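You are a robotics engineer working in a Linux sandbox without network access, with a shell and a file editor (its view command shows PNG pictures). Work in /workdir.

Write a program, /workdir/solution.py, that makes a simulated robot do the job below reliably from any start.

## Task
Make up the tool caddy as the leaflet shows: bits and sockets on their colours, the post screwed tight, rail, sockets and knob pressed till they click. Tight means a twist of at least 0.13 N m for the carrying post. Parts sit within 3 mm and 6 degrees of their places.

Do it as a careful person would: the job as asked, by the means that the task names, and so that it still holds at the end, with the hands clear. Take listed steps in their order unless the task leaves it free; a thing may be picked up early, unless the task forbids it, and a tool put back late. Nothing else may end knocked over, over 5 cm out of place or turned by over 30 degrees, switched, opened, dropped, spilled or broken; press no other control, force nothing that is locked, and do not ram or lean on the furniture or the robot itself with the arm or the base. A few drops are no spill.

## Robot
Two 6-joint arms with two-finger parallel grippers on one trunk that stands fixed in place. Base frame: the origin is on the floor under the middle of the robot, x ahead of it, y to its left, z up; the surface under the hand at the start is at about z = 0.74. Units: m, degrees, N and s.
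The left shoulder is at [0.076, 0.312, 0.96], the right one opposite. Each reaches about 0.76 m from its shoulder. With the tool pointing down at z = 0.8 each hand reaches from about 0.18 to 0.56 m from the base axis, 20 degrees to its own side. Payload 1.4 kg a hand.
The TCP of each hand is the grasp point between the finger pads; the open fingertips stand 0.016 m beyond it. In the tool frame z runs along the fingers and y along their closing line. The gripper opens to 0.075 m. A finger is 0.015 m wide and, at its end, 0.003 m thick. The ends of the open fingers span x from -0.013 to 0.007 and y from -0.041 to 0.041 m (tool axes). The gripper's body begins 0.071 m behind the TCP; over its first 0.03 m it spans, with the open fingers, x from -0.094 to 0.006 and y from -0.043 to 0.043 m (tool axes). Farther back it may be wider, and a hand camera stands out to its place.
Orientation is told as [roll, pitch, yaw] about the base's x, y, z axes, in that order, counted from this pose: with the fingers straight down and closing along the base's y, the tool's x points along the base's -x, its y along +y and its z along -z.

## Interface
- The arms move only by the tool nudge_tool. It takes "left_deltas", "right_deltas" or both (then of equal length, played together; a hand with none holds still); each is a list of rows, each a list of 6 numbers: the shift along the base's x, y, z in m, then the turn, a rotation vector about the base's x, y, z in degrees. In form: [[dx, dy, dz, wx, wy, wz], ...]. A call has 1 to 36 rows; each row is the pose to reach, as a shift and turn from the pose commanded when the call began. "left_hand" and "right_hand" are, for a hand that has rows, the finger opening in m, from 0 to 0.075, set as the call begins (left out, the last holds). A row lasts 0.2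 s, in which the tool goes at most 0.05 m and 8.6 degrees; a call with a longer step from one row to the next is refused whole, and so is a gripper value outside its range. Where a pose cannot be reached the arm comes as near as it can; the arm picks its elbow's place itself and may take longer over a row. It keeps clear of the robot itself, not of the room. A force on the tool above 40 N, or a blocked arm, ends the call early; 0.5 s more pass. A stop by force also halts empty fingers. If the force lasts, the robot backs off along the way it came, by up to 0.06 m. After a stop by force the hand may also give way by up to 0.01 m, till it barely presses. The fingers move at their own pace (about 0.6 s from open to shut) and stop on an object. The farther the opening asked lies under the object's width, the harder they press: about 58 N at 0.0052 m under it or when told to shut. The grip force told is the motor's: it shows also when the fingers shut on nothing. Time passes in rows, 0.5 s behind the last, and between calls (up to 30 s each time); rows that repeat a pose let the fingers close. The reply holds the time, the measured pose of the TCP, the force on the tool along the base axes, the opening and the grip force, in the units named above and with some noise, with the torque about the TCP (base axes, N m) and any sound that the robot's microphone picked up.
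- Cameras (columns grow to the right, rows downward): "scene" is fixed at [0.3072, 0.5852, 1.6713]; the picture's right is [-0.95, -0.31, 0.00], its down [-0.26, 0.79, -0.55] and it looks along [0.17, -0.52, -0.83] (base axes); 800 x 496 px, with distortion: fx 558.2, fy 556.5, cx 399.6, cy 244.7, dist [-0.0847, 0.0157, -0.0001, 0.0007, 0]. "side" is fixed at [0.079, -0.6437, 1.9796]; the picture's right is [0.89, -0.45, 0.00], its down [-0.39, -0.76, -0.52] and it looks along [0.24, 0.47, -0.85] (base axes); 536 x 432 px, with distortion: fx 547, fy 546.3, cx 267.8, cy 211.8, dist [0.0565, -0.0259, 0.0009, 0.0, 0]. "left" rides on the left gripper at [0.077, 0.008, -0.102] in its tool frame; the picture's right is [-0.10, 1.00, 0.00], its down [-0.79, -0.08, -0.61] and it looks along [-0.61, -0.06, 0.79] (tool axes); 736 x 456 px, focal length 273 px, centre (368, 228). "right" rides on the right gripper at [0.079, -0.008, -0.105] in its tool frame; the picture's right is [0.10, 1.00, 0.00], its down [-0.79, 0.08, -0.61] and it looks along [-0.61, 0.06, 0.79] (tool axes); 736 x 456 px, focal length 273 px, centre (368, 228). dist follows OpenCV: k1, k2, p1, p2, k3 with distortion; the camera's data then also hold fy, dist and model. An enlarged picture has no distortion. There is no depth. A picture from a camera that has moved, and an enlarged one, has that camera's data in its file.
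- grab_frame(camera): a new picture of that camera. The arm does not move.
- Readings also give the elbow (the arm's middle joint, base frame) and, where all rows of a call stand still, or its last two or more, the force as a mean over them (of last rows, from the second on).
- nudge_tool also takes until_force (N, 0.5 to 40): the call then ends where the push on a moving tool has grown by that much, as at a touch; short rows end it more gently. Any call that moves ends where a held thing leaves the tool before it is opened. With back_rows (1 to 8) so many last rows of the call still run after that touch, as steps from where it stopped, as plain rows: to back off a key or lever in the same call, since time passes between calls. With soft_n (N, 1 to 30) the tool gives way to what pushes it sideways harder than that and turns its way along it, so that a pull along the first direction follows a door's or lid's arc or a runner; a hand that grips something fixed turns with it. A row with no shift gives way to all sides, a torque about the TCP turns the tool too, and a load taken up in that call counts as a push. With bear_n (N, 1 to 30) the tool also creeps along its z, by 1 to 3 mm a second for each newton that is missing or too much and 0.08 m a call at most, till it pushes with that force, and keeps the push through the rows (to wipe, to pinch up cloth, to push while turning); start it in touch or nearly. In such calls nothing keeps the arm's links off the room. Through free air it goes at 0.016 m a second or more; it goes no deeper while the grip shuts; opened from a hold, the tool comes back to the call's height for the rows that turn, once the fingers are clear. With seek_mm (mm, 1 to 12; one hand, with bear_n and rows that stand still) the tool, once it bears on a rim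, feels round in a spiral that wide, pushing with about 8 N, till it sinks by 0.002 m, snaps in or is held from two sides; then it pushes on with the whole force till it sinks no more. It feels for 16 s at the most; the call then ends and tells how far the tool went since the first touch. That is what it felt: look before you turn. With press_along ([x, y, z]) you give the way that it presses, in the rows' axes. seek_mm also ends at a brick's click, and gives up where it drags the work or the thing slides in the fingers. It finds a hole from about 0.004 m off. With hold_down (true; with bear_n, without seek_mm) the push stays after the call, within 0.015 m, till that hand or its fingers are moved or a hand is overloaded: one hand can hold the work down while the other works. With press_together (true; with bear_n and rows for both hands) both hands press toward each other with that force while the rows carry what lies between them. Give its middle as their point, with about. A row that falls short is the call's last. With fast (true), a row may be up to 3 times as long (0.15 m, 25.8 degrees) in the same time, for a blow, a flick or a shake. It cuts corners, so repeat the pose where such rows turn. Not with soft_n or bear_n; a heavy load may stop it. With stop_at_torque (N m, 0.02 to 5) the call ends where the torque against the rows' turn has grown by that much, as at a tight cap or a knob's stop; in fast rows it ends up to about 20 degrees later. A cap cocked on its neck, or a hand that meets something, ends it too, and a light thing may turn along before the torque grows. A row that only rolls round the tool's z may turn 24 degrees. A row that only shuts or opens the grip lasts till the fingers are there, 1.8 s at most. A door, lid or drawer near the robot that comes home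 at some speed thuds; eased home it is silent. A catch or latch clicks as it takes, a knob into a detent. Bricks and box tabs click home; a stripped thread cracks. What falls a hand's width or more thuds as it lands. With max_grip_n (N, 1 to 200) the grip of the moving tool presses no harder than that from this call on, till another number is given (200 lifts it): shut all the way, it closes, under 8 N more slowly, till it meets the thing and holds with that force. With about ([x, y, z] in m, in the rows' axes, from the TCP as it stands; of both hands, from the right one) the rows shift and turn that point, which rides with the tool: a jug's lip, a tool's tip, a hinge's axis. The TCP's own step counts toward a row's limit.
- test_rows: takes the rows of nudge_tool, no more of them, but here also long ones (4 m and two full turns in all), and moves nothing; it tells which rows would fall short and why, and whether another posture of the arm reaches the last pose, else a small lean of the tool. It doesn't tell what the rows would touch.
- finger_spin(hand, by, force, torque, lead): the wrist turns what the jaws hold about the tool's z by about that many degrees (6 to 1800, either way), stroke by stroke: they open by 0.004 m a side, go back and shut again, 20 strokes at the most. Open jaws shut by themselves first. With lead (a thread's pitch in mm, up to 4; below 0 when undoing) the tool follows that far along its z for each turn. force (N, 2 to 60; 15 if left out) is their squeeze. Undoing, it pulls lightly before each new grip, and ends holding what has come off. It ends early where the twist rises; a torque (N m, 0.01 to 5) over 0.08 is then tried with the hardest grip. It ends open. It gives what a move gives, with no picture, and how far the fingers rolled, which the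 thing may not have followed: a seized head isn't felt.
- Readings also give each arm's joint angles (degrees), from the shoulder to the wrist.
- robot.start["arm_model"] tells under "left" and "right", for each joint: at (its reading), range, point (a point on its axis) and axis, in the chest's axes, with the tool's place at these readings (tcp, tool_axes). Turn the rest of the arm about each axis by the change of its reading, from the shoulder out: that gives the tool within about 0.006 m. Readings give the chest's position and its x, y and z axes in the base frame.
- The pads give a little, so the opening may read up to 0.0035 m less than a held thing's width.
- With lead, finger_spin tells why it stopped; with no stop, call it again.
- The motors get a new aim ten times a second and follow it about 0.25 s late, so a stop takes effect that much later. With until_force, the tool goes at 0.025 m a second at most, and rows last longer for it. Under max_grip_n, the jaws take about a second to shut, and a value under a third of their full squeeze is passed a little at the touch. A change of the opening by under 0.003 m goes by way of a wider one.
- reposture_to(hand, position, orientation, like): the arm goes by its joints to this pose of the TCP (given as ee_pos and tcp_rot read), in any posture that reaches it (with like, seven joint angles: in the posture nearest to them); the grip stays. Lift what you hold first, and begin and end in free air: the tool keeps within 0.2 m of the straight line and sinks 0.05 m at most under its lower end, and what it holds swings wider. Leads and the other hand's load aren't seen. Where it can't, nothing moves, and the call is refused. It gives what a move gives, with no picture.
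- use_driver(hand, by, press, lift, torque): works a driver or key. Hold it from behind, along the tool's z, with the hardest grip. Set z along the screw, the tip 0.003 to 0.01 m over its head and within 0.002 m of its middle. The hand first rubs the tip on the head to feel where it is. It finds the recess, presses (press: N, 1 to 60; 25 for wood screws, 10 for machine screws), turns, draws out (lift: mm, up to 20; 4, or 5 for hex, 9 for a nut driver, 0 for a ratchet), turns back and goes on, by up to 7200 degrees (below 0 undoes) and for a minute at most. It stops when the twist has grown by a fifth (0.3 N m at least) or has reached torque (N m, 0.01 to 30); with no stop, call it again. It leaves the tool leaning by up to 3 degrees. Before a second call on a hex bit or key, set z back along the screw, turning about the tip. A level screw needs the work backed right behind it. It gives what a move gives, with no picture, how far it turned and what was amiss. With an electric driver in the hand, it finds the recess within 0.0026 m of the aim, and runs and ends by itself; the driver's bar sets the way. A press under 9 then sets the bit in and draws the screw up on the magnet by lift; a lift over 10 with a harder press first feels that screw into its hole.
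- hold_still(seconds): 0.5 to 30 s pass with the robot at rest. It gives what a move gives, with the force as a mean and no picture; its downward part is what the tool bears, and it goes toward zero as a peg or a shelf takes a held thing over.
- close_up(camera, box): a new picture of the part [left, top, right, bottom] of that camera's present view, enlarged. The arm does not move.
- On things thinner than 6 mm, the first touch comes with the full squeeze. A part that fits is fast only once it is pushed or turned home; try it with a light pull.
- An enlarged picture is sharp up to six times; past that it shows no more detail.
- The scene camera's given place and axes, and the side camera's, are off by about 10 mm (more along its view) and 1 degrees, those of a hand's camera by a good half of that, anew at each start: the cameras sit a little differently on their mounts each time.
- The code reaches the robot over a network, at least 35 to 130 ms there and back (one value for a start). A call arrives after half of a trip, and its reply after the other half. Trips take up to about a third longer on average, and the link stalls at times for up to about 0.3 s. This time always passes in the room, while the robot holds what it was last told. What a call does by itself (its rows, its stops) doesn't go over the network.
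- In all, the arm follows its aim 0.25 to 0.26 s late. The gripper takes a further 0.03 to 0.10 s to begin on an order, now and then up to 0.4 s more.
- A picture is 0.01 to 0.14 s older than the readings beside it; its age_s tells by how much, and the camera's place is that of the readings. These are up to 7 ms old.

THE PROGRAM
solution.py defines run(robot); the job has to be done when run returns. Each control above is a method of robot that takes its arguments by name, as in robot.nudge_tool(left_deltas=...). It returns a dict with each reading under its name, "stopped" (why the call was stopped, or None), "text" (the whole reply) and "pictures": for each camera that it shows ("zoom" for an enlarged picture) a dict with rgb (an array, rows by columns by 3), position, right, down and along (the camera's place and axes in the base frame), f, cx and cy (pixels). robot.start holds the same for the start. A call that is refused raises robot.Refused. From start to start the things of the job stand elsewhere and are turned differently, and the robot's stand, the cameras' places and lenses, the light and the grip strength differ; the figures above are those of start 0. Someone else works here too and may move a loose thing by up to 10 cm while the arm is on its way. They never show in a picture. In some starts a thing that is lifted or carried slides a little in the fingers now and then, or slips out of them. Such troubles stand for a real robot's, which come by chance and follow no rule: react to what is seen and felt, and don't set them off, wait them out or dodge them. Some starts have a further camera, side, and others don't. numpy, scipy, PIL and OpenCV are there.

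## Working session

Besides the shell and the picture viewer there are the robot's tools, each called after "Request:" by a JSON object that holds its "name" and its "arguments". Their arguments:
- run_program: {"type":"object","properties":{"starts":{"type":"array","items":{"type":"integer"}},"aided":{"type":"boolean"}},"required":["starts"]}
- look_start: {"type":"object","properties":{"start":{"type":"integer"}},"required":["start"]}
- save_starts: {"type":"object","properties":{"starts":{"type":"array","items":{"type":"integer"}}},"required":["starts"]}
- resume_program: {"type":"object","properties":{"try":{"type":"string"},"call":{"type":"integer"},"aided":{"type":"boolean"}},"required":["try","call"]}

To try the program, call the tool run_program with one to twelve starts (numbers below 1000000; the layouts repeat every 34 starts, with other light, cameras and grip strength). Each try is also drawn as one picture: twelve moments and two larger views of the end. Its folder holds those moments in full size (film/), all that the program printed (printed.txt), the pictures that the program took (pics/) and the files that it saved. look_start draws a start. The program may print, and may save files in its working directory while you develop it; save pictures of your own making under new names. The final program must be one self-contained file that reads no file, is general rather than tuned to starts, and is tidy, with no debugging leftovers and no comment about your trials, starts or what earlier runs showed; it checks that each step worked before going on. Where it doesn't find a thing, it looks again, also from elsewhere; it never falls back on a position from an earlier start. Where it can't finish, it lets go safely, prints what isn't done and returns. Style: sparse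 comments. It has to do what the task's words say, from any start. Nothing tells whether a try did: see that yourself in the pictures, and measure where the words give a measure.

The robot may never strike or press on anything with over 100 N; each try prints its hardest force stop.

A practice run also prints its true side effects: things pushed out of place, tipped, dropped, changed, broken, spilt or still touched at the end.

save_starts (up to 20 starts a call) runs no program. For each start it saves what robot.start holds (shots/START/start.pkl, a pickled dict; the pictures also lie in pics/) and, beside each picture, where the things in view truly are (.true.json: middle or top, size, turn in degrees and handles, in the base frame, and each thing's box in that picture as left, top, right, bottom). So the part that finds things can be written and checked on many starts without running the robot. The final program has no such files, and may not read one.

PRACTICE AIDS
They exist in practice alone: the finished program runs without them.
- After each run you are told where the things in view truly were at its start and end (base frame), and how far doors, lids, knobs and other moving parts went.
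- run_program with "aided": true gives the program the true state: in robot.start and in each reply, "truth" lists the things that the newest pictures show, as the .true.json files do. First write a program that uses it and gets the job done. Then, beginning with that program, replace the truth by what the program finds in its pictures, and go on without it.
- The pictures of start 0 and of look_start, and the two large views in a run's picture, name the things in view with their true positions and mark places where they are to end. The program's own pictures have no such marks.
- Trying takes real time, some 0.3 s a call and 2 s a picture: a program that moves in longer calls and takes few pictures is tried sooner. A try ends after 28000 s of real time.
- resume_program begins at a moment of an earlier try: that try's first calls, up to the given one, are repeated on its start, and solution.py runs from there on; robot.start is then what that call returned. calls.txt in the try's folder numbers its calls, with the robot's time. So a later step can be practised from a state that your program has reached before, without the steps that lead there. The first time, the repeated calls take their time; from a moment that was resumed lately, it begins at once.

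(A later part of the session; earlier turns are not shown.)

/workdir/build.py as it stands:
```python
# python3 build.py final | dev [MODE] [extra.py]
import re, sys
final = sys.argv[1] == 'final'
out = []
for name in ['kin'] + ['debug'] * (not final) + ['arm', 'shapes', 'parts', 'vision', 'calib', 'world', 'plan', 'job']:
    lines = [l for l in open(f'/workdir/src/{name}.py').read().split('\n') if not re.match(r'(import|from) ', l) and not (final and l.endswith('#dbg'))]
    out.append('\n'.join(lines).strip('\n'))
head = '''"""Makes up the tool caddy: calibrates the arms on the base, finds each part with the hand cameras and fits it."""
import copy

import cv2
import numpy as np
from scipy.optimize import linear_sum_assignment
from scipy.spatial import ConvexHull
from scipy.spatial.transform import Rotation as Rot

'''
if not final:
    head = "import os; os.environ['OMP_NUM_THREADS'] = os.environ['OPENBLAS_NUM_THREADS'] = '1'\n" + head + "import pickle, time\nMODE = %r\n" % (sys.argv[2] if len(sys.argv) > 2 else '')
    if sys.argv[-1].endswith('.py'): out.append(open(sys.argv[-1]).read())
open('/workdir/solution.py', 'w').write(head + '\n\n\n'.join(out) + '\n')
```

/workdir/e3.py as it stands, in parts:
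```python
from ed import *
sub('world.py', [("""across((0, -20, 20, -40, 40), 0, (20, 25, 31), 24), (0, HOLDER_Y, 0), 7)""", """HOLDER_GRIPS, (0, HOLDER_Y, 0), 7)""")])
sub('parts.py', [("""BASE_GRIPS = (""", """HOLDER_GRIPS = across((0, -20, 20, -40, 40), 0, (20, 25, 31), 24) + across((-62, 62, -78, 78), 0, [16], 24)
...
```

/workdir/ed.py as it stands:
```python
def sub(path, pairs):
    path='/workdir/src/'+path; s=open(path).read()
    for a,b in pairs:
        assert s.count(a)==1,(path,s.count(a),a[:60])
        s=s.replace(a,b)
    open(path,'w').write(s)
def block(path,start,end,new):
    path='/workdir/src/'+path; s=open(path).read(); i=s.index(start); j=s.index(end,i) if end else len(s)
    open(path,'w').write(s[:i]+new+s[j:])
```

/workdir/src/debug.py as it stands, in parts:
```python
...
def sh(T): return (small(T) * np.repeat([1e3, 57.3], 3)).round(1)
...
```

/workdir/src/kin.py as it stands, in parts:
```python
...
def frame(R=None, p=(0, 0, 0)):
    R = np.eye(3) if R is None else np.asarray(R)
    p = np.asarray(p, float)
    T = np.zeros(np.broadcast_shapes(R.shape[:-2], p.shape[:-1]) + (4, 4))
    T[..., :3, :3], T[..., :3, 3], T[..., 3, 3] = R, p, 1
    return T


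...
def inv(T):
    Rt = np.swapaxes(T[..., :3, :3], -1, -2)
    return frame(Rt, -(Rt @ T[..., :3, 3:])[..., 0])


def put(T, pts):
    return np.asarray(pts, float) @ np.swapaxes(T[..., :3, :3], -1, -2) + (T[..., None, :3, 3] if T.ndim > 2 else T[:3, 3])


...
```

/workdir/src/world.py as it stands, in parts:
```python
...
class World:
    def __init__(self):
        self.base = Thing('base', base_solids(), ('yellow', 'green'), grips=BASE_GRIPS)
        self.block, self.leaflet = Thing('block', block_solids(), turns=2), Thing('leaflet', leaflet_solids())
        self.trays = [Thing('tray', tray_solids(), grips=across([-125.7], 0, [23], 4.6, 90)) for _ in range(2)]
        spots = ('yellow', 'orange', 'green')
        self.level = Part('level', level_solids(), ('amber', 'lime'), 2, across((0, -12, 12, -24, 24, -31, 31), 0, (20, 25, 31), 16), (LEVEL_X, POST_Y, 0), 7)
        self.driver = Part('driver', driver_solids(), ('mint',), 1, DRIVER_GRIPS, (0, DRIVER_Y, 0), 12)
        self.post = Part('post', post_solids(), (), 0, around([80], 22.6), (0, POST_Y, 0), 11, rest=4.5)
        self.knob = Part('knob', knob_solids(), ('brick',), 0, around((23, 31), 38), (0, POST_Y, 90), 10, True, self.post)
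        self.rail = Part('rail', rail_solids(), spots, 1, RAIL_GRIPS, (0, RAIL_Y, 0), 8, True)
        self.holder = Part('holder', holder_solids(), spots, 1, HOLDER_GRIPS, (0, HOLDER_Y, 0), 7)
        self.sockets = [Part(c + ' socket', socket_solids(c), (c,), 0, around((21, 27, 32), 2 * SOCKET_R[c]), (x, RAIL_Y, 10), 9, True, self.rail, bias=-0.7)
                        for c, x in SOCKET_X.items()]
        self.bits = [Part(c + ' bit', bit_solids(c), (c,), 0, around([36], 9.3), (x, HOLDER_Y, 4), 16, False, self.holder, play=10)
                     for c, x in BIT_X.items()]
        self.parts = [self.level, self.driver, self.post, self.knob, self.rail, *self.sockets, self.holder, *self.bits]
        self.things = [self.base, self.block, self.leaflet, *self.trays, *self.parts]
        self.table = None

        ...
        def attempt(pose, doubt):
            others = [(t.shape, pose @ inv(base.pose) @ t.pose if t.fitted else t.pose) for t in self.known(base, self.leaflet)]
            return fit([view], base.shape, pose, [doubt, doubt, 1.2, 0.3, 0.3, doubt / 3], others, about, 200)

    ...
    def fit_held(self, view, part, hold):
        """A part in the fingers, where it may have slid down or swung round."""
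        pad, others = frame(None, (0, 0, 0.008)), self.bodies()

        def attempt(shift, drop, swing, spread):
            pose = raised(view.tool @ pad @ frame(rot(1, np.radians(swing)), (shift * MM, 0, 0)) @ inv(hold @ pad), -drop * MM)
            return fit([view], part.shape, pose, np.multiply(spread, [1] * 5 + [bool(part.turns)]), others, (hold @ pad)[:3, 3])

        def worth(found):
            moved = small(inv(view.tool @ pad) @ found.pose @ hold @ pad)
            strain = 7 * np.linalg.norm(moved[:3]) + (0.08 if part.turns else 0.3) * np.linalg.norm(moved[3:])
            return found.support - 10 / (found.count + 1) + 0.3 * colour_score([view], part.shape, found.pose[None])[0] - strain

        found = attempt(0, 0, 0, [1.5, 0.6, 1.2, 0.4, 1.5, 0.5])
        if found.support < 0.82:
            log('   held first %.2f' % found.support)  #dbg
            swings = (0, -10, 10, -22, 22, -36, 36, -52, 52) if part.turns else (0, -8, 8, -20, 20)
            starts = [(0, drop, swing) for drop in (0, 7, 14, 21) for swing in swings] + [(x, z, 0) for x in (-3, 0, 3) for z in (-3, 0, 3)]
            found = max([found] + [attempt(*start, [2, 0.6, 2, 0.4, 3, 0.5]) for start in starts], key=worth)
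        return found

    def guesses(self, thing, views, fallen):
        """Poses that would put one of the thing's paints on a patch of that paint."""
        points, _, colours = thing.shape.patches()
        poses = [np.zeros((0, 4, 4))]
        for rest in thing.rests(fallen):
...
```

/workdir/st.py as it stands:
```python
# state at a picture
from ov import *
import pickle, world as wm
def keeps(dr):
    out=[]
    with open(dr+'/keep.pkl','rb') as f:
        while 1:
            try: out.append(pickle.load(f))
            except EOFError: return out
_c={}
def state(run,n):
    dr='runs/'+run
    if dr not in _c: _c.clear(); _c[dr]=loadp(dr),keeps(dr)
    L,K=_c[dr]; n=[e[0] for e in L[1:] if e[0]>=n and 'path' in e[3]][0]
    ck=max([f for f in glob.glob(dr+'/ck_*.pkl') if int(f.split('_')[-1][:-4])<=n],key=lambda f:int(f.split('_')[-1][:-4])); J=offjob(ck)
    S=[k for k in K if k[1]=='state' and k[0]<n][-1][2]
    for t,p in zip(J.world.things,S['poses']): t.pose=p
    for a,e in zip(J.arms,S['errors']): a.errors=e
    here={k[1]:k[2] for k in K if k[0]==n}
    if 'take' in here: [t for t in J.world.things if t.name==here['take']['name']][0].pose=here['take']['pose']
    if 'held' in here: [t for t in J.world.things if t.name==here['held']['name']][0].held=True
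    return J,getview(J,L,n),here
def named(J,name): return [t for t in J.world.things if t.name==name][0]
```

```bash
cd /workdir && cat > e8.py <<'E'
from ed import *
sub('world.py',[("""            found = max([found] + [attempt(*start, [2, 0.6, 2, 0.4, 3, 0.5]) for start in starts], key=worth)
        return found
""","""            found = max([found] + [attempt(*start, [2, 0.6, 2, 0.4, 3, 0.5]) for start in starts], key=worth)
        if part.name == 'black bit':
            # Between dark fingers its width tells little about how far ahead it is.
            ahead, moved = np.cross(view.tool[:3, 1], (0, 0, 1)), put(found.pose - view.tool @ inv(hold), part.shape.middle)
            found.pose = frame(None, -0.75 * (moved @ ahead) * ahead) @ found.pose
        return found
"""),
("16, False, self.holder, play=10)","16, False, self.holder, play=10, bias=0.4)")])
E
python3 e8.py; sed -n 1,58p src/kin.py | grep -n "def put" -A4; cat > t63.py <<'E'
from st import *
for run,n in (('043_start164',1024),('043_start159',714),('043_start157',1035)):
    J,v,h=state(run,n); p=named(J,h['held']['name']); f=J.world.fit_held(v,p,h['held']['prior'])
    print(sh(h['held']['prior']@inv(h['held']['hold'])),sh(h['held']['prior']@inv(v.tool)@f.pose))
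E
python3 t63.py; grep -v "settle\|tip\|found" runs/043_start157/dbg.txt | grep -n "take knob" -A9 | cut -c1-130 | head -50
```

```text
41:def put(T, pts):
42-    return np.asarray(pts, float) @ np.swapaxes(T[..., :3, :3], -1, -2) + (T[..., None, :3, 3] if T.ndim > 2 else T[:3, 3])
43-
44-
45-def turn(v):
[ 4.   0.8  1.4  0.3 -2.2 -0. ] [ 1.8  0.8  1.4  0.4 -2.4 -0. ]
[ 1.2 -0.4  1.4 -0.1 -0.2 -0. ] [ 0.4 -0.4  1.4 -0.1 -0.2 -0. ]
[-4.2  0.1 -0.9  0.   9.3 -0. ] [-4.1  0.  -0.9  0.   9.3 -0. ]
101: 316 take knob right -9.0 staging tilt 49 [ 0.744 -0.312  0.74 ]
102- 321    sight 0.79 [ 6.4  1.3 -1.5  0.  -0.  -0. ]
103- 328 TROUBLE knob the fingers did not get round it
104- 331    still moving
105- 356    base first 0.76
106- 356    base first 0.83
107- 356    base first 0.74
108- 356    base first 0.83
109- 356    base first 0.76
110- 356 find base 0.83 [-2.5 -0.6 -0.8 -0.   0.1  0.3]
--
116: 356 take knob right -11.2 staging tilt 54 [ 0.744 -0.312  0.739]
117- 360    sight 0.83 [ 1.2  1.3 -2.2  0.  -0.   0. ]
118- 367    grip 35.4 of 38.0 [-1.1 -0.7  0.   0.1 -0.4  0.2]
119- 371    held 0.95 120 [-0.1 -0.1 -0.3 -0.1  1.1  0. ]
120- 373    go [-0. -0. -4. -1.] [ 2.   0.  -0.7 -0.2 -0.9  0.4] 
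121: 376 take knob left -1.0 final tilt 16 [0.26  0.062 0.74 ]
122- 379    sight 0.00 [ 0.8  2.  -0.  -0.   0.  -0. ]
123- 379 TROUBLE knob it is not where it was
124- 440 find base 0.90 [ 2.   0.8 -0.5  0.   0.1 -0.3]
125- 440 tray 0.59
126- 440 tray 0.57
127- 440 leaflet 0.48
128- 440 block 0.56
129- 440 bits [0.33 0.51 0.39 0.42 0.6  0.5  0.55 0.34] [0.12 0.13 0.12 0.12 0.1  0.13 0.21 0.25]
130: 440 take knob left -14.3 staging tilt 23 [0.19  0.127 0.77 ]
131- 444    sight 0.80 [-0.2  6.1 -3.9 12.2  3.8  0.2]
132- 451    grip 36.0 of 38.0 [0.5 0.3 0.2 0.2 0.  0.1]
133- 455    held first 0.75
134- 455    held 0.79 81 [-0.  -0.1 -0.1 -0.   2.3  0. ]
135- 457    go [ 4.  0. -0. -0.] [-0.9 -1.4 -0.5 -0.1 -0.6 -0.6] 
136- 498    base first 0.76
137- 498    base first 0.74
138- 498    base first 0.79
139- 498    base first 0.76
--
147: 498 take knob left -3.3 final tilt 36 [0.239 0.061 0.751]
148- 502    sight 0.93 [ 0.5  0.   0.4 -4.3  0.  -0. ]
149- 508    grip 36.1 of 38.0 [-0.1 -0.6  0.7 -0.2  0.  -0.2]
150- 512    held first 0.81
151- 512    held 0.83 123 [-0.9 -0.3 -0.6 -0.2  0.4 -0. ]
152- 512    base 0.92 318 [ 2.6 -0.7  0.4 -0.2 -0.  -0.6]
153- 512    carrier 0.78 192 [ 0.2  0.4  0.   0.  -0.  -0. ]
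154- 514    go [ 0.   0.   8.  -1.7] [ 0.1 -0.7  9.6  0.3  0.  -0.2] 
155- 515    go [ 0.  0.  7. -2.] [ 0.5 -0.   9.1  0.2 -0.1 -0. ] 
156- 516    go [-1.  0.  7. -2.] [ 0.9 -0.1  2.9  0.4 -0.2 -0.1] 
```

```bash
cd /workdir && python3 t30.py runs/043_start145 && python3 build.py dev && python3 -c "import solution"; df -h /workdir | tail -1
```

```text
145 level l-2.8/8 x=-24 z=25 w=16 True rail r-5.7/0 x=18 z=28 w=9 T:it does not click
/dev/vda        252G  7.7G   74G  10% /
```

Request:
{"name": "run_program", "arguments": {"starts": [150,154,158,160,161,162,163,165,166,167,168,190], "aided": true}}

```text
start 150: the program ran to its end; ended at 1414 s after 914 calls; force stops 0; side effects: none; picture: runs/045_start150/film.png
truly, at the start (base frame, m): caddy base middle [0.518, -0.072, 0.757], turned -90.0 degrees; bit holder middle [0.539, 0.228, 0.754], turned 96.0 degrees; red ringed bit middle [0.446, 0.172, 0.769], turned -87.0 degrees; orange ringed bit middle [0.489, 0.21, 0.769], turned -87.0 degrees; yellow ringed bit middle [0.44, 0.28, 0.769], turned -87.0 degrees; green ringed bit middle [0.487, 0.246, 0.769], turned -87.0 degrees; blue ringed bit middle [0.491, 0.174, 0.769], turned -87.0 degrees; purple ringed bit middle [0.442, 0.244, 0.769], turned -87.0 degrees; white ringed bit middle [0.485, 0.282, 0.769], turned -87.0 degrees; black ringed bit middle [0.444, 0.208, 0.769], turned -87.0 degrees; pocket level middle [0.615, 0.284, 0.755], turned 63.0 degrees; bit driver middle [0.518, -0.421, 0.757], turned -90.0 degrees; socket rail middle [0.518, -0.269, 0.753], turned 0.0 degrees; red ringed socket middle [0.362, -0.114, 0.754], turned 160.0 degrees; orange ringed socket middle [0.797, -0.309, 0.754], turned -142.0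 degrees; yellow ringed socket middle [0.647, -0.179, 0.754], turned -151.0 degrees
truly, at the end (base frame, m): caddy base middle [0.442, -0.091, 0.757], turned -90.0 degrees; bit holder middle [0.379, -0.091, 0.766], turned -90.0 degrees; red ringed bit middle [0.379, -0.014, 0.785], turned -141.0 degrees; orange ringed bit middle [0.379, -0.036, 0.785], turned -150.0 degrees; yellow ringed bit middle [0.379, -0.058, 0.785], turned -178.0 degrees; green ringed bit middle [0.379, -0.08, 0.785], turned 170.0 degrees; blue ringed bit middle [0.379, -0.102, 0.785], turned -159.0 degrees; purple ringed bit middle [0.379, -0.124, 0.785], turned 179.0 degrees; white ringed bit middle [0.379, -0.146, 0.785], turned -132.0 degrees; black ringed bit middle [0.379, -0.169, 0.785], turned -58.0 degrees; pocket level middle [0.47, -0.019, 0.767], turned -90.0 degrees; bit driver middle [0.511, -0.091, 0.769], turned -180.0 degrees; socket rail middle [0.428, -0.091, 0.766], turned -90.0 degrees; red ringed socket middle [0.427, -0.001, 0.78], turned 70.0 degrees; orange ringed socket middle [0.428, -0.037, 0.78], turned -13.0 degrees; yellow ringed socket middle [0.428, -0.073, 0.78], turned 127.0 degrees
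post: it does not go in
orange socket: it slipped out of the fingers
The caddy is made up.

start 154: the program ran to its end; ended at 1651 s after 1032 calls; force stops 0; side effects: none; picture: runs/045_start154/film.png
truly, at the start (base frame, m): caddy base middle [0.568, -0.022, 0.757], turned -90.0 degrees; bit holder middle [0.598, 0.253, 0.754], turned -90.0 degrees; red ringed bit middle [0.483, 0.21, 0.769], turned -90.0 degrees; orange ringed bit middle [0.528, 0.246, 0.769], turned -90.0 degrees; yellow ringed bit middle [0.483, 0.318, 0.769], turned -90.0 degrees; green ringed bit middle [0.528, 0.282, 0.769], turned -90.0 degrees; blue ringed bit middle [0.528, 0.21, 0.769], turned -90.0 degrees; purple ringed bit middle [0.483, 0.282, 0.769], turned -90.0 degrees; white ringed bit middle [0.528, 0.318, 0.769], turned -90.0 degrees; black ringed bit middle [0.483, 0.246, 0.769], turned -90.0 degrees; pocket level middle [0.791, 0.281, 0.751], turned 142.0 degrees; bit driver middle [0.568, -0.371, 0.757], turned -90.0 degrees; socket rail middle [0.568, -0.219, 0.753], turned 0.0 degrees; red ringed socket middle [0.393, 0.036, 0.754], turned -45.0 degrees; orange ringed socket middle [0.373, -0.033, 0.754], turned -120.0 degrees; yellow ringed socket middle [0.576, -0.277, 0.758], turned 154.0 degrees
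truly, at the end (base frame, m): caddy base middle [0.414, -0.034, 0.757], turned -92.0 degrees; bit holder middle [0.353, -0.031, 0.766], turned -92.0 degrees; red ringed bit middle [0.355, 0.046, 0.785], turned -133.0 degrees; orange ringed bit middle [0.354, 0.024, 0.785], turned -82.0 degrees; yellow ringed bit middle [0.354, 0.002, 0.785], turned 108.0 degrees; green ringed bit middle [0.353, -0.02, 0.785], turned -94.0 degrees; blue ringed bit middle [0.352, -0.043, 0.785], turned -113.0 degrees; purple ringed bit middle [0.351, -0.065, 0.785], turned 147.0 degrees; white ringed bit middle [0.351, -0.087, 0.785], turned -151.0 degrees; black ringed bit middle [0.351, -0.108, 0.785], turned -167.0 degrees; pocket level middle [0.444, 0.037, 0.767], turned 88.0 degrees; bit driver middle [0.482, -0.037, 0.769], turned 178.0 degrees; socket rail middle [0.4, -0.033, 0.766], turned -92.0 degrees; red ringed socket middle [0.403, 0.057, 0.78], turned -54.0 degrees; orange ringed socket middle [0.402, 0.021, 0.78], turned -131.0 degrees; yellow ringed socket middle [0.401, -0.015, 0.78], turned 163.0 degrees
level: it is out of reach this way
level: it has slid in the fingers
level: it has slid in the fingers
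driver: it is not where it was
The caddy is made up.

start 158: the program ran to its end; ended at 2394 s after 1513 calls; force stops 0; side effects: none; picture: runs/045_start158/film.png
truly, at the start (base frame, m): caddy base middle [0.506, 0.035, 0.757], turned -91.0 degrees; bit holder middle [0.58, 0.335, 0.754], turned -89.0 degrees; red ringed bit middle [0.466, 0.29, 0.769], turned -89.0 degrees; orange ringed bit middle [0.51, 0.327, 0.769], turned -89.0 degrees; yellow ringed bit middle [0.464, 0.398, 0.769], turned -89.0 degrees; green ringed bit middle [0.509, 0.363, 0.769], turned -89.0 degrees; blue ringed bit middle [0.511, 0.291, 0.769], turned -89.0 degrees; purple ringed bit middle [0.464, 0.362, 0.769], turned -89.0 degrees; white ringed bit middle [0.509, 0.399, 0.769], turned -89.0 degrees; black ringed bit middle [0.465, 0.326, 0.769], turned -89.0 degrees; pocket level middle [0.349, 0.302, 0.751], turned 126.0 degrees; bit driver middle [0.588, -0.423, 0.753], turned -101.0 degrees; socket rail middle [0.521, -0.16, 0.753], turned 1.0 degrees; red ringed socket middle [0.635, -0.194, 0.758], turned 92.0 degrees; orange ringed socket middle [0.419, -0.312, 0.758], turned 110.0 degrees; yellow ringed socket middle [0.516, -0.293, 0.758], turned -116.0 degrees
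truly, at the end (base frame, m): caddy base middle [0.427, 0.07, 0.757], turned -91.0 degrees; bit holder middle [0.364, 0.072, 0.766], turned -91.0 degrees; red ringed bit middle [0.366, 0.15, 0.785], turned -82.0 degrees; orange ringed bit middle [0.366, 0.127, 0.785], turned -10.0 degrees; yellow ringed bit middle [0.365, 0.106, 0.785], turned 107.0 degrees; green ringed bit middle [0.386, 0.311, 0.765], turned -28.0 degrees; blue ringed bit middle [0.387, 0.39, 0.765], turned -17.0 degrees; purple ringed bit middle [0.364, 0.039, 0.785], turned 131.0 degrees; white ringed bit middle [0.441, -0.088, 0.765], turned 103.0 degrees; black ringed bit middle [0.362, -0.004, 0.785], turned -171.0 degrees; pocket level middle [0.456, 0.142, 0.767], turned 88.0 degrees; bit driver middle [0.496, 0.07, 0.769], turned 179.0 degrees; socket rail middle [0.413, 0.071, 0.766], turned -91.0 degrees; red ringed socket middle [0.414, 0.161, 0.78], turned 149.0 degrees; orange ringed socket middle [0.414, 0.125, 0.78], turned 136.0 degrees; yellow ringed socket middle [0.413, 0.089, 0.78], turned -9.0 degrees
purple socket: it is not where it was
blue bit: it is not where it was
white bit: it is not where it was
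Not done: green bit, blue bit, white bit

start 160: the program ran to its end; ended at 1409 s after 937 calls; force stops 0; side effects: none; picture: runs/045_start160/film.png
truly, at the start (base frame, m): caddy base middle [0.518, -0.122, 0.757], turned -90.0 degrees; bit holder middle [0.669, 0.05, 0.75], turned -86.0 degrees; red ringed bit middle [0.433, 0.11, 0.769], turned -90.0 degrees; orange ringed bit middle [0.478, 0.146, 0.769], turned -90.0 degrees; yellow ringed bit middle [0.433, 0.218, 0.769], turned -90.0 degrees; green ringed bit middle [0.478, 0.182, 0.769], turned -90.0 degrees; blue ringed bit middle [0.478, 0.11, 0.769], turned -90.0 degrees; purple ringed bit middle [0.433, 0.182, 0.769], turned -90.0 degrees; white ringed bit middle [0.478, 0.218, 0.769], turned -90.0 degrees; black ringed bit middle [0.433, 0.146, 0.769], turned -90.0 degrees; pocket level middle [0.468, 0.334, 0.751], turned 154.0 degrees; bit driver middle [0.42, -0.536, 0.753], turned 81.0 degrees; socket rail middle [0.518, -0.319, 0.753], turned 0.0 degrees; red ringed socket middle [0.272, -0.402, 0.754], turned 178.0 degrees; orange ringed socket middle [0.366, -0.08, 0.754], turned 134.0 degrees; yellow ringed socket middle [0.656, -0.174, 0.754], turned -167.0 degrees
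truly, at the end (base frame, m): caddy base middle [0.444, -0.101, 0.757], turned -89.0 degrees; bit holder middle [0.381, -0.103, 0.766], turned -89.0 degrees; red ringed bit middle [0.38, -0.026, 0.785], turned -48.0 degrees; orange ringed bit middle [0.38, -0.048, 0.785], turned -170.0 degrees; yellow ringed bit middle [0.38, -0.07, 0.785], turned 131.0 degrees; green ringed bit middle [0.381, -0.092, 0.785], turned -169.0 degrees; blue ringed bit middle [0.381, -0.114, 0.785], turned -148.0 degrees; purple ringed bit middle [0.382, -0.136, 0.785], turned -180.0 degrees; white ringed bit middle [0.383, -0.158, 0.785], turned -57.0 degrees; black ringed bit middle [0.384, -0.18, 0.785], turned -61.0 degrees; pocket level middle [0.471, -0.028, 0.767], turned 91.0 degrees; bit driver middle [0.514, -0.099, 0.769], turned -179.0 degrees; socket rail middle [0.43, -0.101, 0.766], turned -89.0 degrees; red ringed socket middle [0.428, -0.011, 0.78], turned 20.0 degrees; orange ringed socket middle [0.429, -0.047, 0.78], turned 165.0 degrees; yellow ringed socket middle [0.43, -0.084, 0.78], turned 144.0 degrees
rail: the fingers did not get round it
yellow socket: it does not go in
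holder: the fingers did not get round it
holder: the fingers did not get round it
The caddy is made up.

start 161: the program ran to its end; ended at 1264 s after 855 calls; force stops 0; side effects: none; picture: runs/045_start161/film.png
truly, at the start (base frame, m): caddy base middle [0.488, -0.115, 0.757], turned -90.0 degrees; bit holder middle [0.488, 0.353, 0.75], turned 175.0 degrees; red ringed bit middle [0.433, 0.11, 0.769], turned -90.0 degrees; orange ringed bit middle [0.478, 0.146, 0.769], turned -90.0 degrees; yellow ringed bit middle [0.433, 0.218, 0.769], turned -90.0 degrees; green ringed bit middle [0.478, 0.182, 0.769], turned -90.0 degrees; blue ringed bit middle [0.478, 0.11, 0.769], turned -90.0 degrees; purple ringed bit middle [0.433, 0.182, 0.769], turned -90.0 degrees; white ringed bit middle [0.478, 0.218, 0.769], turned -90.0 degrees; black ringed bit middle [0.433, 0.146, 0.769], turned -90.0 degrees; pocket level middle [0.612, 0.087, 0.755], turned -73.0 degrees; bit driver middle [0.466, -0.53, 0.756], turned -61.0 degrees; socket rail middle [0.518, -0.319, 0.753], turned 0.0 degrees; red ringed socket middle [0.337, -0.445, 0.754], turned -108.0 degrees; orange ringed socket middle [0.356, -0.176, 0.754], turned 122.0 degrees; yellow ringed socket middle [0.622, -0.482, 0.758], turned -139.0 degrees
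truly, at the end (base frame, m): caddy base middle [0.429, -0.101, 0.757], turned -90.0 degrees; bit holder middle [0.367, -0.102, 0.766], turned -90.0 degrees; red ringed bit middle [0.366, -0.025, 0.785], turned 170.0 degrees; orange ringed bit middle [0.367, -0.047, 0.785], turned -150.0 degrees; yellow ringed bit middle [0.366, -0.069, 0.785], turned -150.0 degrees; green ringed bit middle [0.367, -0.091, 0.785], turned -170.0 degrees; blue ringed bit middle [0.367, -0.113, 0.785], turned -118.0 degrees; purple ringed bit middle [0.367, -0.135, 0.785], turned -170.0 degrees; white ringed bit middle [0.367, -0.157, 0.785], turned -169.0 degrees; black ringed bit middle [0.367, -0.179, 0.785], turned -29.0 degrees; pocket level middle [0.457, -0.028, 0.767], turned -90.0 degrees; bit driver middle [0.499, -0.099, 0.769], turned -179.0 degrees; socket rail middle [0.415, -0.101, 0.766], turned -90.0 degrees; red ringed socket middle [0.415, -0.011, 0.78], turned -17.0 degrees; orange ringed socket middle [0.415, -0.047, 0.78], turned -176.0 degrees; yellow ringed socket middle [0.415, -0.083, 0.78], turned -158.0 degrees
purple socket: it is not where it was
The caddy is made up.

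start 162: the program ran to its end; ended at 1288 s after 837 calls; force stops 0; side effects: none; picture: runs/045_start162/film.png
truly, at the start (base frame, m): caddy base middle [0.568, -0.072, 0.757], turned -90.0 degrees; bit holder middle [0.289, 0.116, 0.75], turned 128.0 degrees; red ringed bit middle [0.504, 0.181, 0.769], turned -91.0 degrees; orange ringed bit middle [0.549, 0.217, 0.769], turned -91.0 degrees; yellow ringed bit middle [0.505, 0.289, 0.769], turned -91.0 degrees; green ringed bit middle [0.55, 0.253, 0.769], turned -91.0 degrees; blue ringed bit middle [0.549, 0.181, 0.769], turned -91.0 degrees; purple ringed bit middle [0.505, 0.253, 0.769], turned -91.0 degrees; white ringed bit middle [0.55, 0.289, 0.769], turned -91.0 degrees; black ringed bit middle [0.505, 0.217, 0.769], turned -91.0 degrees; pocket level middle [0.408, -0.053, 0.751], turned -83.0 degrees; bit driver middle [0.568, -0.421, 0.757], turned -90.0 degrees; socket rail middle [0.568, -0.269, 0.753], turned 0.0 degrees; red ringed socket middle [0.358, -0.389, 0.754], turned 126.0 degrees; orange ringed socket middle [0.744, -0.32, 0.754], turned -153.0 degrees; yellow ringed socket middle [0.54, -0.495, 0.754], turned -65.0 degrees
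truly, at the end (base frame, m): caddy base middle [0.454, -0.102, 0.757], turned -90.0 degrees; bit holder middle [0.392, -0.101, 0.766], turned -90.0 degrees; red ringed bit middle [0.392, -0.024, 0.785], turned -153.0 degrees; orange ringed bit middle [0.392, -0.046, 0.785], turned -171.0 degrees; yellow ringed bit middle [0.392, -0.067, 0.785], turned -161.0 degrees; green ringed bit middle [0.392, -0.089, 0.785], turned 158.0 degrees; blue ringed bit middle [0.392, -0.112, 0.785], turned -111.0 degrees; purple ringed bit middle [0.391, -0.134, 0.785], turned 179.0 degrees; white ringed bit middle [0.391, -0.156, 0.785], turned 150.0 degrees; black ringed bit middle [0.391, -0.178, 0.785], turned -89.0 degrees; pocket level middle [0.482, -0.029, 0.767], turned -91.0 degrees; bit driver middle [0.524, -0.101, 0.769], turned 180.0 degrees; socket rail middle [0.44, -0.102, 0.766], turned -90.0 degrees; red ringed socket middle [0.441, -0.012, 0.78], turned -73.0 degrees; orange ringed socket middle [0.44, -0.048, 0.78], turned -93.0 degrees; yellow ringed socket middle [0.44, -0.084, 0.78], turned -175.0 degrees
rail: it slipped out of the fingers
The caddy is made up.

start 163: the program ran to its end; ended at 1243 s after 794 calls; force stops 0; side effects: none; picture: runs/045_start163/film.png
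truly, at the start (base frame, m): caddy base middle [0.436, -0.091, 0.757], turned 179.0 degrees; bit holder middle [0.598, 0.153, 0.754], turned -90.0 degrees; red ringed bit middle [0.483, 0.11, 0.769], turned -90.0 degrees; orange ringed bit middle [0.528, 0.146, 0.769], turned -90.0 degrees; yellow ringed bit middle [0.483, 0.218, 0.769], turned -90.0 degrees; green ringed bit middle [0.528, 0.182, 0.769], turned -90.0 degrees; blue ringed bit middle [0.528, 0.11, 0.769], turned -90.0 degrees; purple ringed bit middle [0.483, 0.182, 0.769], turned -90.0 degrees; white ringed bit middle [0.528, 0.218, 0.769], turned -90.0 degrees; black ringed bit middle [0.483, 0.146, 0.769], turned -90.0 degrees; pocket level middle [0.68, -0.074, 0.751], turned -106.0 degrees; bit driver middle [0.539, -0.468, 0.757], turned 97.0 degrees; socket rail middle [0.55, -0.335, 0.753], turned -6.0 degrees; red ringed socket middle [0.351, -0.221, 0.754], turned -54.0 degrees; orange ringed socket middle [0.658, -0.24, 0.754], turned 13.0 degrees; yellow ringed socket middle [0.706, -0.215, 0.754], turned -61.0 degrees
truly, at the end (base frame, m): caddy base middle [0.435, -0.091, 0.757], turned 179.0 degrees; bit holder middle [0.436, -0.029, 0.766], turned 179.0 degrees; red ringed bit middle [0.513, -0.03, 0.785], turned -91.0 degrees; orange ringed bit middle [0.491, -0.03, 0.785], turned -91.0 degrees; yellow ringed bit middle [0.469, -0.03, 0.785], turned -91.0 degrees; green ringed bit middle [0.447, -0.029, 0.785], turned -91.0 degrees; blue ringed bit middle [0.425, -0.029, 0.785], turned -49.0 degrees; purple ringed bit middle [0.403, -0.029, 0.785], turned 58.0 degrees; white ringed bit middle [0.381, -0.029, 0.785], turned -135.0 degrees; black ringed bit middle [0.359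, -0.029, 0.785], turned 43.0 degrees; pocket level middle [0.506, -0.12, 0.767], turned 178.0 degrees; bit driver middle [0.432, -0.16, 0.769], turned 90.0 degrees; socket rail middle [0.436, -0.077, 0.766], turned 179.0 degrees; red ringed socket middle [0.526, -0.079, 0.78], turned 105.0 degrees; orange ringed socket middle [0.49, -0.078, 0.78], turned -50.0 degrees; yellow ringed socket middle [0.454, -0.078, 0.78], turned 7.0 degrees
purple socket: it does not go in
The caddy is made up.

start 165: the program ran to its end; ended at 1367 s after 896 calls; force stops 0; side effects: none; picture: runs/045_start165/film.png
truly, at the start (base frame, m): caddy base middle [0.518, 0.028, 0.757], turned -90.0 degrees; bit holder middle [0.629, 0.275, 0.754], turned 84.0 degrees; red ringed bit middle [0.453, 0.252, 0.769], turned -90.0 degrees; orange ringed bit middle [0.498, 0.287, 0.769], turned -90.0 degrees; yellow ringed bit middle [0.453, 0.36, 0.769], turned -90.0 degrees; green ringed bit middle [0.498, 0.323, 0.769], turned -90.0 degrees; blue ringed bit middle [0.498, 0.251, 0.769], turned -90.0 degrees; purple ringed bit middle [0.453, 0.324, 0.769], turned -90.0 degrees; white ringed bit middle [0.498, 0.359, 0.769], turned -90.0 degrees; black ringed bit middle [0.453, 0.288, 0.769], turned -90.0 degrees; pocket level middle [0.54, 0.455, 0.751], turned 161.0 degrees; bit driver middle [0.558, -0.324, 0.758], turned -84.0 degrees; socket rail middle [0.524, -0.202, 0.753], turned -5.0 degrees; red ringed socket middle [0.458, -0.256, 0.758], turned -127.0 degrees; orange ringed socket middle [0.338, 0.095, 0.754], turned -124.0 degrees; yellow ringed socket middle [0.382, -0.025, 0.754], turned 154.0 degrees
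truly, at the end (base frame, m): caddy base middle [0.396, 0.037, 0.757], turned -89.0 degrees; bit holder middle [0.334, 0.036, 0.766], turned -88.0 degrees; red ringed bit middle [0.332, 0.113, 0.785], turned -76.0 degrees; orange ringed bit middle [0.333, 0.091, 0.785], turned -77.0 degrees; yellow ringed bit middle [0.333, 0.069, 0.785], turned 117.0 degrees; green ringed bit middle [0.334, 0.047, 0.785], turned 94.0 degrees; blue ringed bit middle [0.334, 0.025, 0.785], turned 113.0 degrees; purple ringed bit middle [0.335, 0.003, 0.785], turned -180.0 degrees; white ringed bit middle [0.336, -0.019, 0.785], turned 116.0 degrees; black ringed bit middle [0.336, -0.041, 0.785], turned -177.0 degrees; pocket level middle [0.423, 0.11, 0.767], turned 91.0 degrees; bit driver middle [0.465, 0.039, 0.769], turned -179.0 degrees; socket rail middle [0.382, 0.037, 0.766], turned -89.0 degrees; red ringed socket middle [0.381, 0.127, 0.78], turned -77.0 degrees; orange ringed socket middle [0.381, 0.091, 0.78], turned 36.0 degrees; yellow ringed socket middle [0.382, 0.055, 0.78], turned -135.0 degrees
base: the base has shifted
red bit: it is not where it was
The caddy is made up.

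start 166: the program ran to its end; ended at 1091 s after 750 calls; force stops 0; side effects: none; picture: runs/045_start166/film.png
truly, at the start (base frame, m): caddy base middle [0.511, -0.118, 0.757], turned -92.0 degrees; bit holder middle [0.569, 0.166, 0.754], turned -131.0 degrees; red ringed bit middle [0.433, 0.11, 0.769], turned -90.0 degrees; orange ringed bit middle [0.478, 0.146, 0.769], turned -90.0 degrees; yellow ringed bit middle [0.433, 0.218, 0.769], turned -90.0 degrees; green ringed bit middle [0.478, 0.182, 0.769], turned -90.0 degrees; blue ringed bit middle [0.478, 0.11, 0.769], turned -90.0 degrees; purple ringed bit middle [0.433, 0.182, 0.769], turned -90.0 degrees; white ringed bit middle [0.478, 0.218, 0.769], turned -90.0 degrees; black ringed bit middle [0.433, 0.146, 0.769], turned -90.0 degrees; pocket level middle [0.547, 0.34, 0.751], turned 118.0 degrees; bit driver middle [0.518, -0.471, 0.757], turned -90.0 degrees; socket rail middle [0.358, -0.438, 0.749], turned 93.0 degrees; red ringed socket middle [0.654, -0.185, 0.754], turned -164.0 degrees; orange ringed socket middle [0.419, -0.293, 0.758], turned -148.0 degrees; yellow ringed socket middle [0.752, -0.353, 0.754], turned -134.0 degrees
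truly, at the end (base frame, m): caddy base middle [0.457, -0.136, 0.757], turned -92.0 degrees; bit holder middle [0.395, -0.135, 0.766], turned -92.0 degrees; red ringed bit middle [0.397, -0.058, 0.785], turned -111.0 degrees; orange ringed bit middle [0.396, -0.08, 0.785], turned -93.0 degrees; yellow ringed bit middle [0.395, -0.102, 0.785], turned -172.0 degrees; green ringed bit middle [0.395, -0.124, 0.785], turned -133.0 degrees; blue ringed bit middle [0.394, -0.146, 0.785], turned -122.0 degrees; purple ringed bit middle [0.393, -0.168, 0.785], turned -152.0 degrees; white ringed bit middle [0.392, -0.19, 0.785], turned -50.0 degrees; black ringed bit middle [0.392, -0.212, 0.785], turned -50.0 degrees; pocket level middle [0.487, -0.066, 0.767], turned 88.0 degrees; bit driver middle [0.527, -0.138, 0.769], turned 178.0 degrees; socket rail middle [0.443, -0.136, 0.766], turned -91.0 degrees; red ringed socket middle [0.445, -0.046, 0.78], turned -145.0 degrees; orange ringed socket middle [0.444, -0.082, 0.78], turned -58.0 degrees; yellow ringed socket middle [0.444, -0.118, 0.78], turned -125.0 degrees
The caddy is made up.

start 167: the program ran to its end; ended at 1419 s after 895 calls; force stops 0; side effects: none; picture: runs/045_start167/film.png
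truly, at the start (base frame, m): caddy base middle [0.522, 0.035, 0.757], turned -87.0 degrees; bit holder middle [0.689, 0.382, 0.75], turned 96.0 degrees; red ringed bit middle [0.464, 0.275, 0.769], turned -85.0 degrees; orange ringed bit middle [0.506, 0.314, 0.769], turned -85.0 degrees; yellow ringed bit middle [0.455, 0.382, 0.769], turned -85.0 degrees; green ringed bit middle [0.503, 0.35, 0.769], turned -85.0 degrees; blue ringed bit middle [0.508, 0.278, 0.769], turned -85.0 degrees; purple ringed bit middle [0.458, 0.346, 0.769], turned -85.0 degrees; white ringed bit middle [0.5, 0.386, 0.769], turned -85.0 degrees; black ringed bit middle [0.461, 0.31, 0.769], turned -85.0 degrees; pocket level middle [0.473, 0.221, 0.755], turned -168.0 degrees; bit driver middle [0.519, -0.321, 0.757], turned -90.0 degrees; socket rail middle [0.518, -0.169, 0.753], turned 0.0 degrees; red ringed socket middle [0.538, -0.279, 0.758], turned 89.0 degrees; orange ringed socket middle [0.381, 0.058, 0.754], turned -100.0 degrees; yellow ringed socket middle [0.342, -0.395, 0.754], turned -42.0 degrees
truly, at the end (base frame, m): caddy base middle [0.426, 0.064, 0.757], turned -87.0 degrees; bit holder middle [0.364, 0.061, 0.766], turned -87.0 degrees; red ringed bit middle [0.359, 0.137, 0.785], turned -24.0 degrees; orange ringed bit middle [0.36, 0.115, 0.785], turned -164.0 degrees; yellow ringed bit middle [0.361, 0.094, 0.785], turned 138.0 degrees; green ringed bit middle [0.363, 0.071, 0.785], turned -176.0 degrees; blue ringed bit middle [0.364, 0.049, 0.785], turned -175.0 degrees; purple ringed bit middle [0.365, 0.028, 0.785], turned 104.0 degrees; white ringed bit middle [0.366, 0.006, 0.785], turned -162.0 degrees; black ringed bit middle [0.368, -0.016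, 0.785], turned -176.0 degrees; pocket level middle [0.45, 0.137, 0.767], turned 93.0 degrees; bit driver middle [0.495, 0.068, 0.769], turned -177.0 degrees; socket rail middle [0.412, 0.063, 0.766], turned -86.0 degrees; red ringed socket middle [0.406, 0.153, 0.78], turned 141.0 degrees; orange ringed socket middle [0.408, 0.117, 0.78], turned -46.0 degrees; yellow ringed socket middle [0.411, 0.081, 0.78], turned 152.0 degrees
driver: it slipped out of the fingers
holder: it has slid in the fingers
red bit: it is not where it was
The caddy is made up.

start 168: the program ran to its end; ended at 1249 s after 845 calls; force stops 0; side effects: none; picture: runs/045_start168/film.png
truly, at the start (base frame, m): caddy base middle [0.497, 0.025, 0.757], turned -91.0 degrees; bit holder middle [0.436, 0.496, 0.75], turned 0.0 degrees; red ringed bit middle [0.433, 0.26, 0.769], turned -90.0 degrees; orange ringed bit middle [0.478, 0.296, 0.769], turned -90.0 degrees; yellow ringed bit middle [0.433, 0.368, 0.769], turned -90.0 degrees; green ringed bit middle [0.478, 0.332, 0.769], turned -90.0 degrees; blue ringed bit middle [0.478, 0.26, 0.769], turned -90.0 degrees; purple ringed bit middle [0.433, 0.332, 0.769], turned -90.0 degrees; white ringed bit middle [0.478, 0.368, 0.769], turned -90.0 degrees; black ringed bit middle [0.433, 0.296, 0.769], turned -90.0 degrees; pocket level middle [0.351, 0.243, 0.751], turned 31.0 degrees; bit driver middle [0.518, -0.321, 0.757], turned -90.0 degrees; socket rail middle [0.518, -0.169, 0.753], turned 0.0 degrees; red ringed socket middle [0.663, 0.039, 0.754], turned -135.0 degrees; orange ringed socket middle [0.379, -0.207, 0.754], turned -97.0 degrees; yellow ringed socket middle [0.327, -0.185, 0.754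], turned 51.0 degrees
truly, at the end (base frame, m): caddy base middle [0.397, 0.053, 0.757], turned -89.0 degrees; bit holder middle [0.335, 0.053, 0.766], turned -89.0 degrees; red ringed bit middle [0.334, 0.13, 0.785], turned -30.0 degrees; orange ringed bit middle [0.334, 0.108, 0.785], turned -89.0 degrees; yellow ringed bit middle [0.335, 0.086, 0.785], turned 121.0 degrees; green ringed bit middle [0.335, 0.064, 0.785], turned -109.0 degrees; blue ringed bit middle [0.335, 0.042, 0.785], turned 100.0 degrees; purple ringed bit middle [0.336, 0.02, 0.785], turned -150.0 degrees; white ringed bit middle [0.336, -0.002, 0.785], turned 130.0 degrees; black ringed bit middle [0.336, -0.024, 0.785], turned 151.0 degrees; pocket level middle [0.425, 0.126, 0.767], turned -90.0 degrees; bit driver middle [0.466, 0.054, 0.769], turned -179.0 degrees; socket rail middle [0.383, 0.053, 0.766], turned -90.0 degrees; red ringed socket middle [0.383, 0.143, 0.781], turned -126.0 degrees; orange ringed socket middle [0.383, 0.107, 0.78], turned 62.0 degrees; yellow ringed socket middle [0.383, 0.071, 0.78], turned 170.0 degrees
The caddy is made up.

start 190: the program ran to its end; ended at 1609 s after 1055 calls; force stops 0; side effects: none; picture: runs/045_start190/film.png
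truly, at the start (base frame, m): caddy base middle [0.518, -0.072, 0.757], turned -90.0 degrees; bit holder middle [0.557, 0.231, 0.754], turned -99.0 degrees; red ringed bit middle [0.437, 0.206, 0.769], turned -99.0 degrees; orange ringed bit middle [0.487, 0.235, 0.769], turned -99.0 degrees; yellow ringed bit middle [0.454, 0.313, 0.769], turned -99.0 degrees; green ringed bit middle [0.493, 0.27, 0.769], turned -99.0 degrees; blue ringed bit middle [0.482, 0.199, 0.769], turned -99.0 degrees; purple ringed bit middle [0.448, 0.277, 0.769], turned -99.0 degrees; white ringed bit middle [0.498, 0.306, 0.769], turned -99.0 degrees; black ringed bit middle [0.443, 0.242, 0.769], turned -99.0 degrees; pocket level middle [0.669, -0.119, 0.751], turned -50.0 degrees; bit driver middle [0.288, -0.296, 0.753], turned 15.0 degrees; socket rail middle [0.518, -0.269, 0.753], turned 0.0 degrees; red ringed socket middle [0.434, -0.444, 0.758], turned -144.0 degrees; orange ringed socket middle [0.325, -0.496, 0.754], turned -47.0 degrees; yellow ringed socket middle [0.543, -0.432, 0.758], turned -88.0 degrees
truly, at the end (base frame, m): caddy base middle [0.444, -0.089, 0.757], turned -90.0 degrees; bit holder middle [0.557, 0.231, 0.754], turned -99.0 degrees; red ringed bit middle [0.437, 0.206, 0.769], turned -99.0 degrees; orange ringed bit middle [0.487, 0.235, 0.769], turned -99.0 degrees; yellow ringed bit middle [0.454, 0.313, 0.769], turned -99.0 degrees; green ringed bit middle [0.493, 0.27, 0.769], turned -99.0 degrees; blue ringed bit middle [0.482, 0.199, 0.769], turned -99.0 degrees; purple ringed bit middle [0.448, 0.277, 0.769], turned -99.0 degrees; white ringed bit middle [0.498, 0.306, 0.769], turned -99.0 degrees; black ringed bit middle [0.443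, 0.242, 0.769], turned -99.0 degrees; pocket level middle [0.472, -0.017, 0.767], turned 90.0 degrees; bit driver middle [0.512, -0.09, 0.769], turned 180.0 degrees; socket rail middle [0.43, -0.089, 0.766], turned -90.0 degrees; red ringed socket middle [0.431, 0.001, 0.78], turned 26.0 degrees; orange ringed socket middle [0.347, -0.479, 0.749], turned -24.0 degrees; yellow ringed socket middle [0.543, -0.432, 0.758], turned -88.0 degrees
rail: it is not where it was
orange socket: it slipped out of the fingers
Stopping: the orange socket cannot be put in place
Not done: orange socket, yellow socket, green socket, blue socket, purple socket, holder, red bit, orange bit, yellow bit, green bit, blue bit, purple bit, white bit, black bit
```

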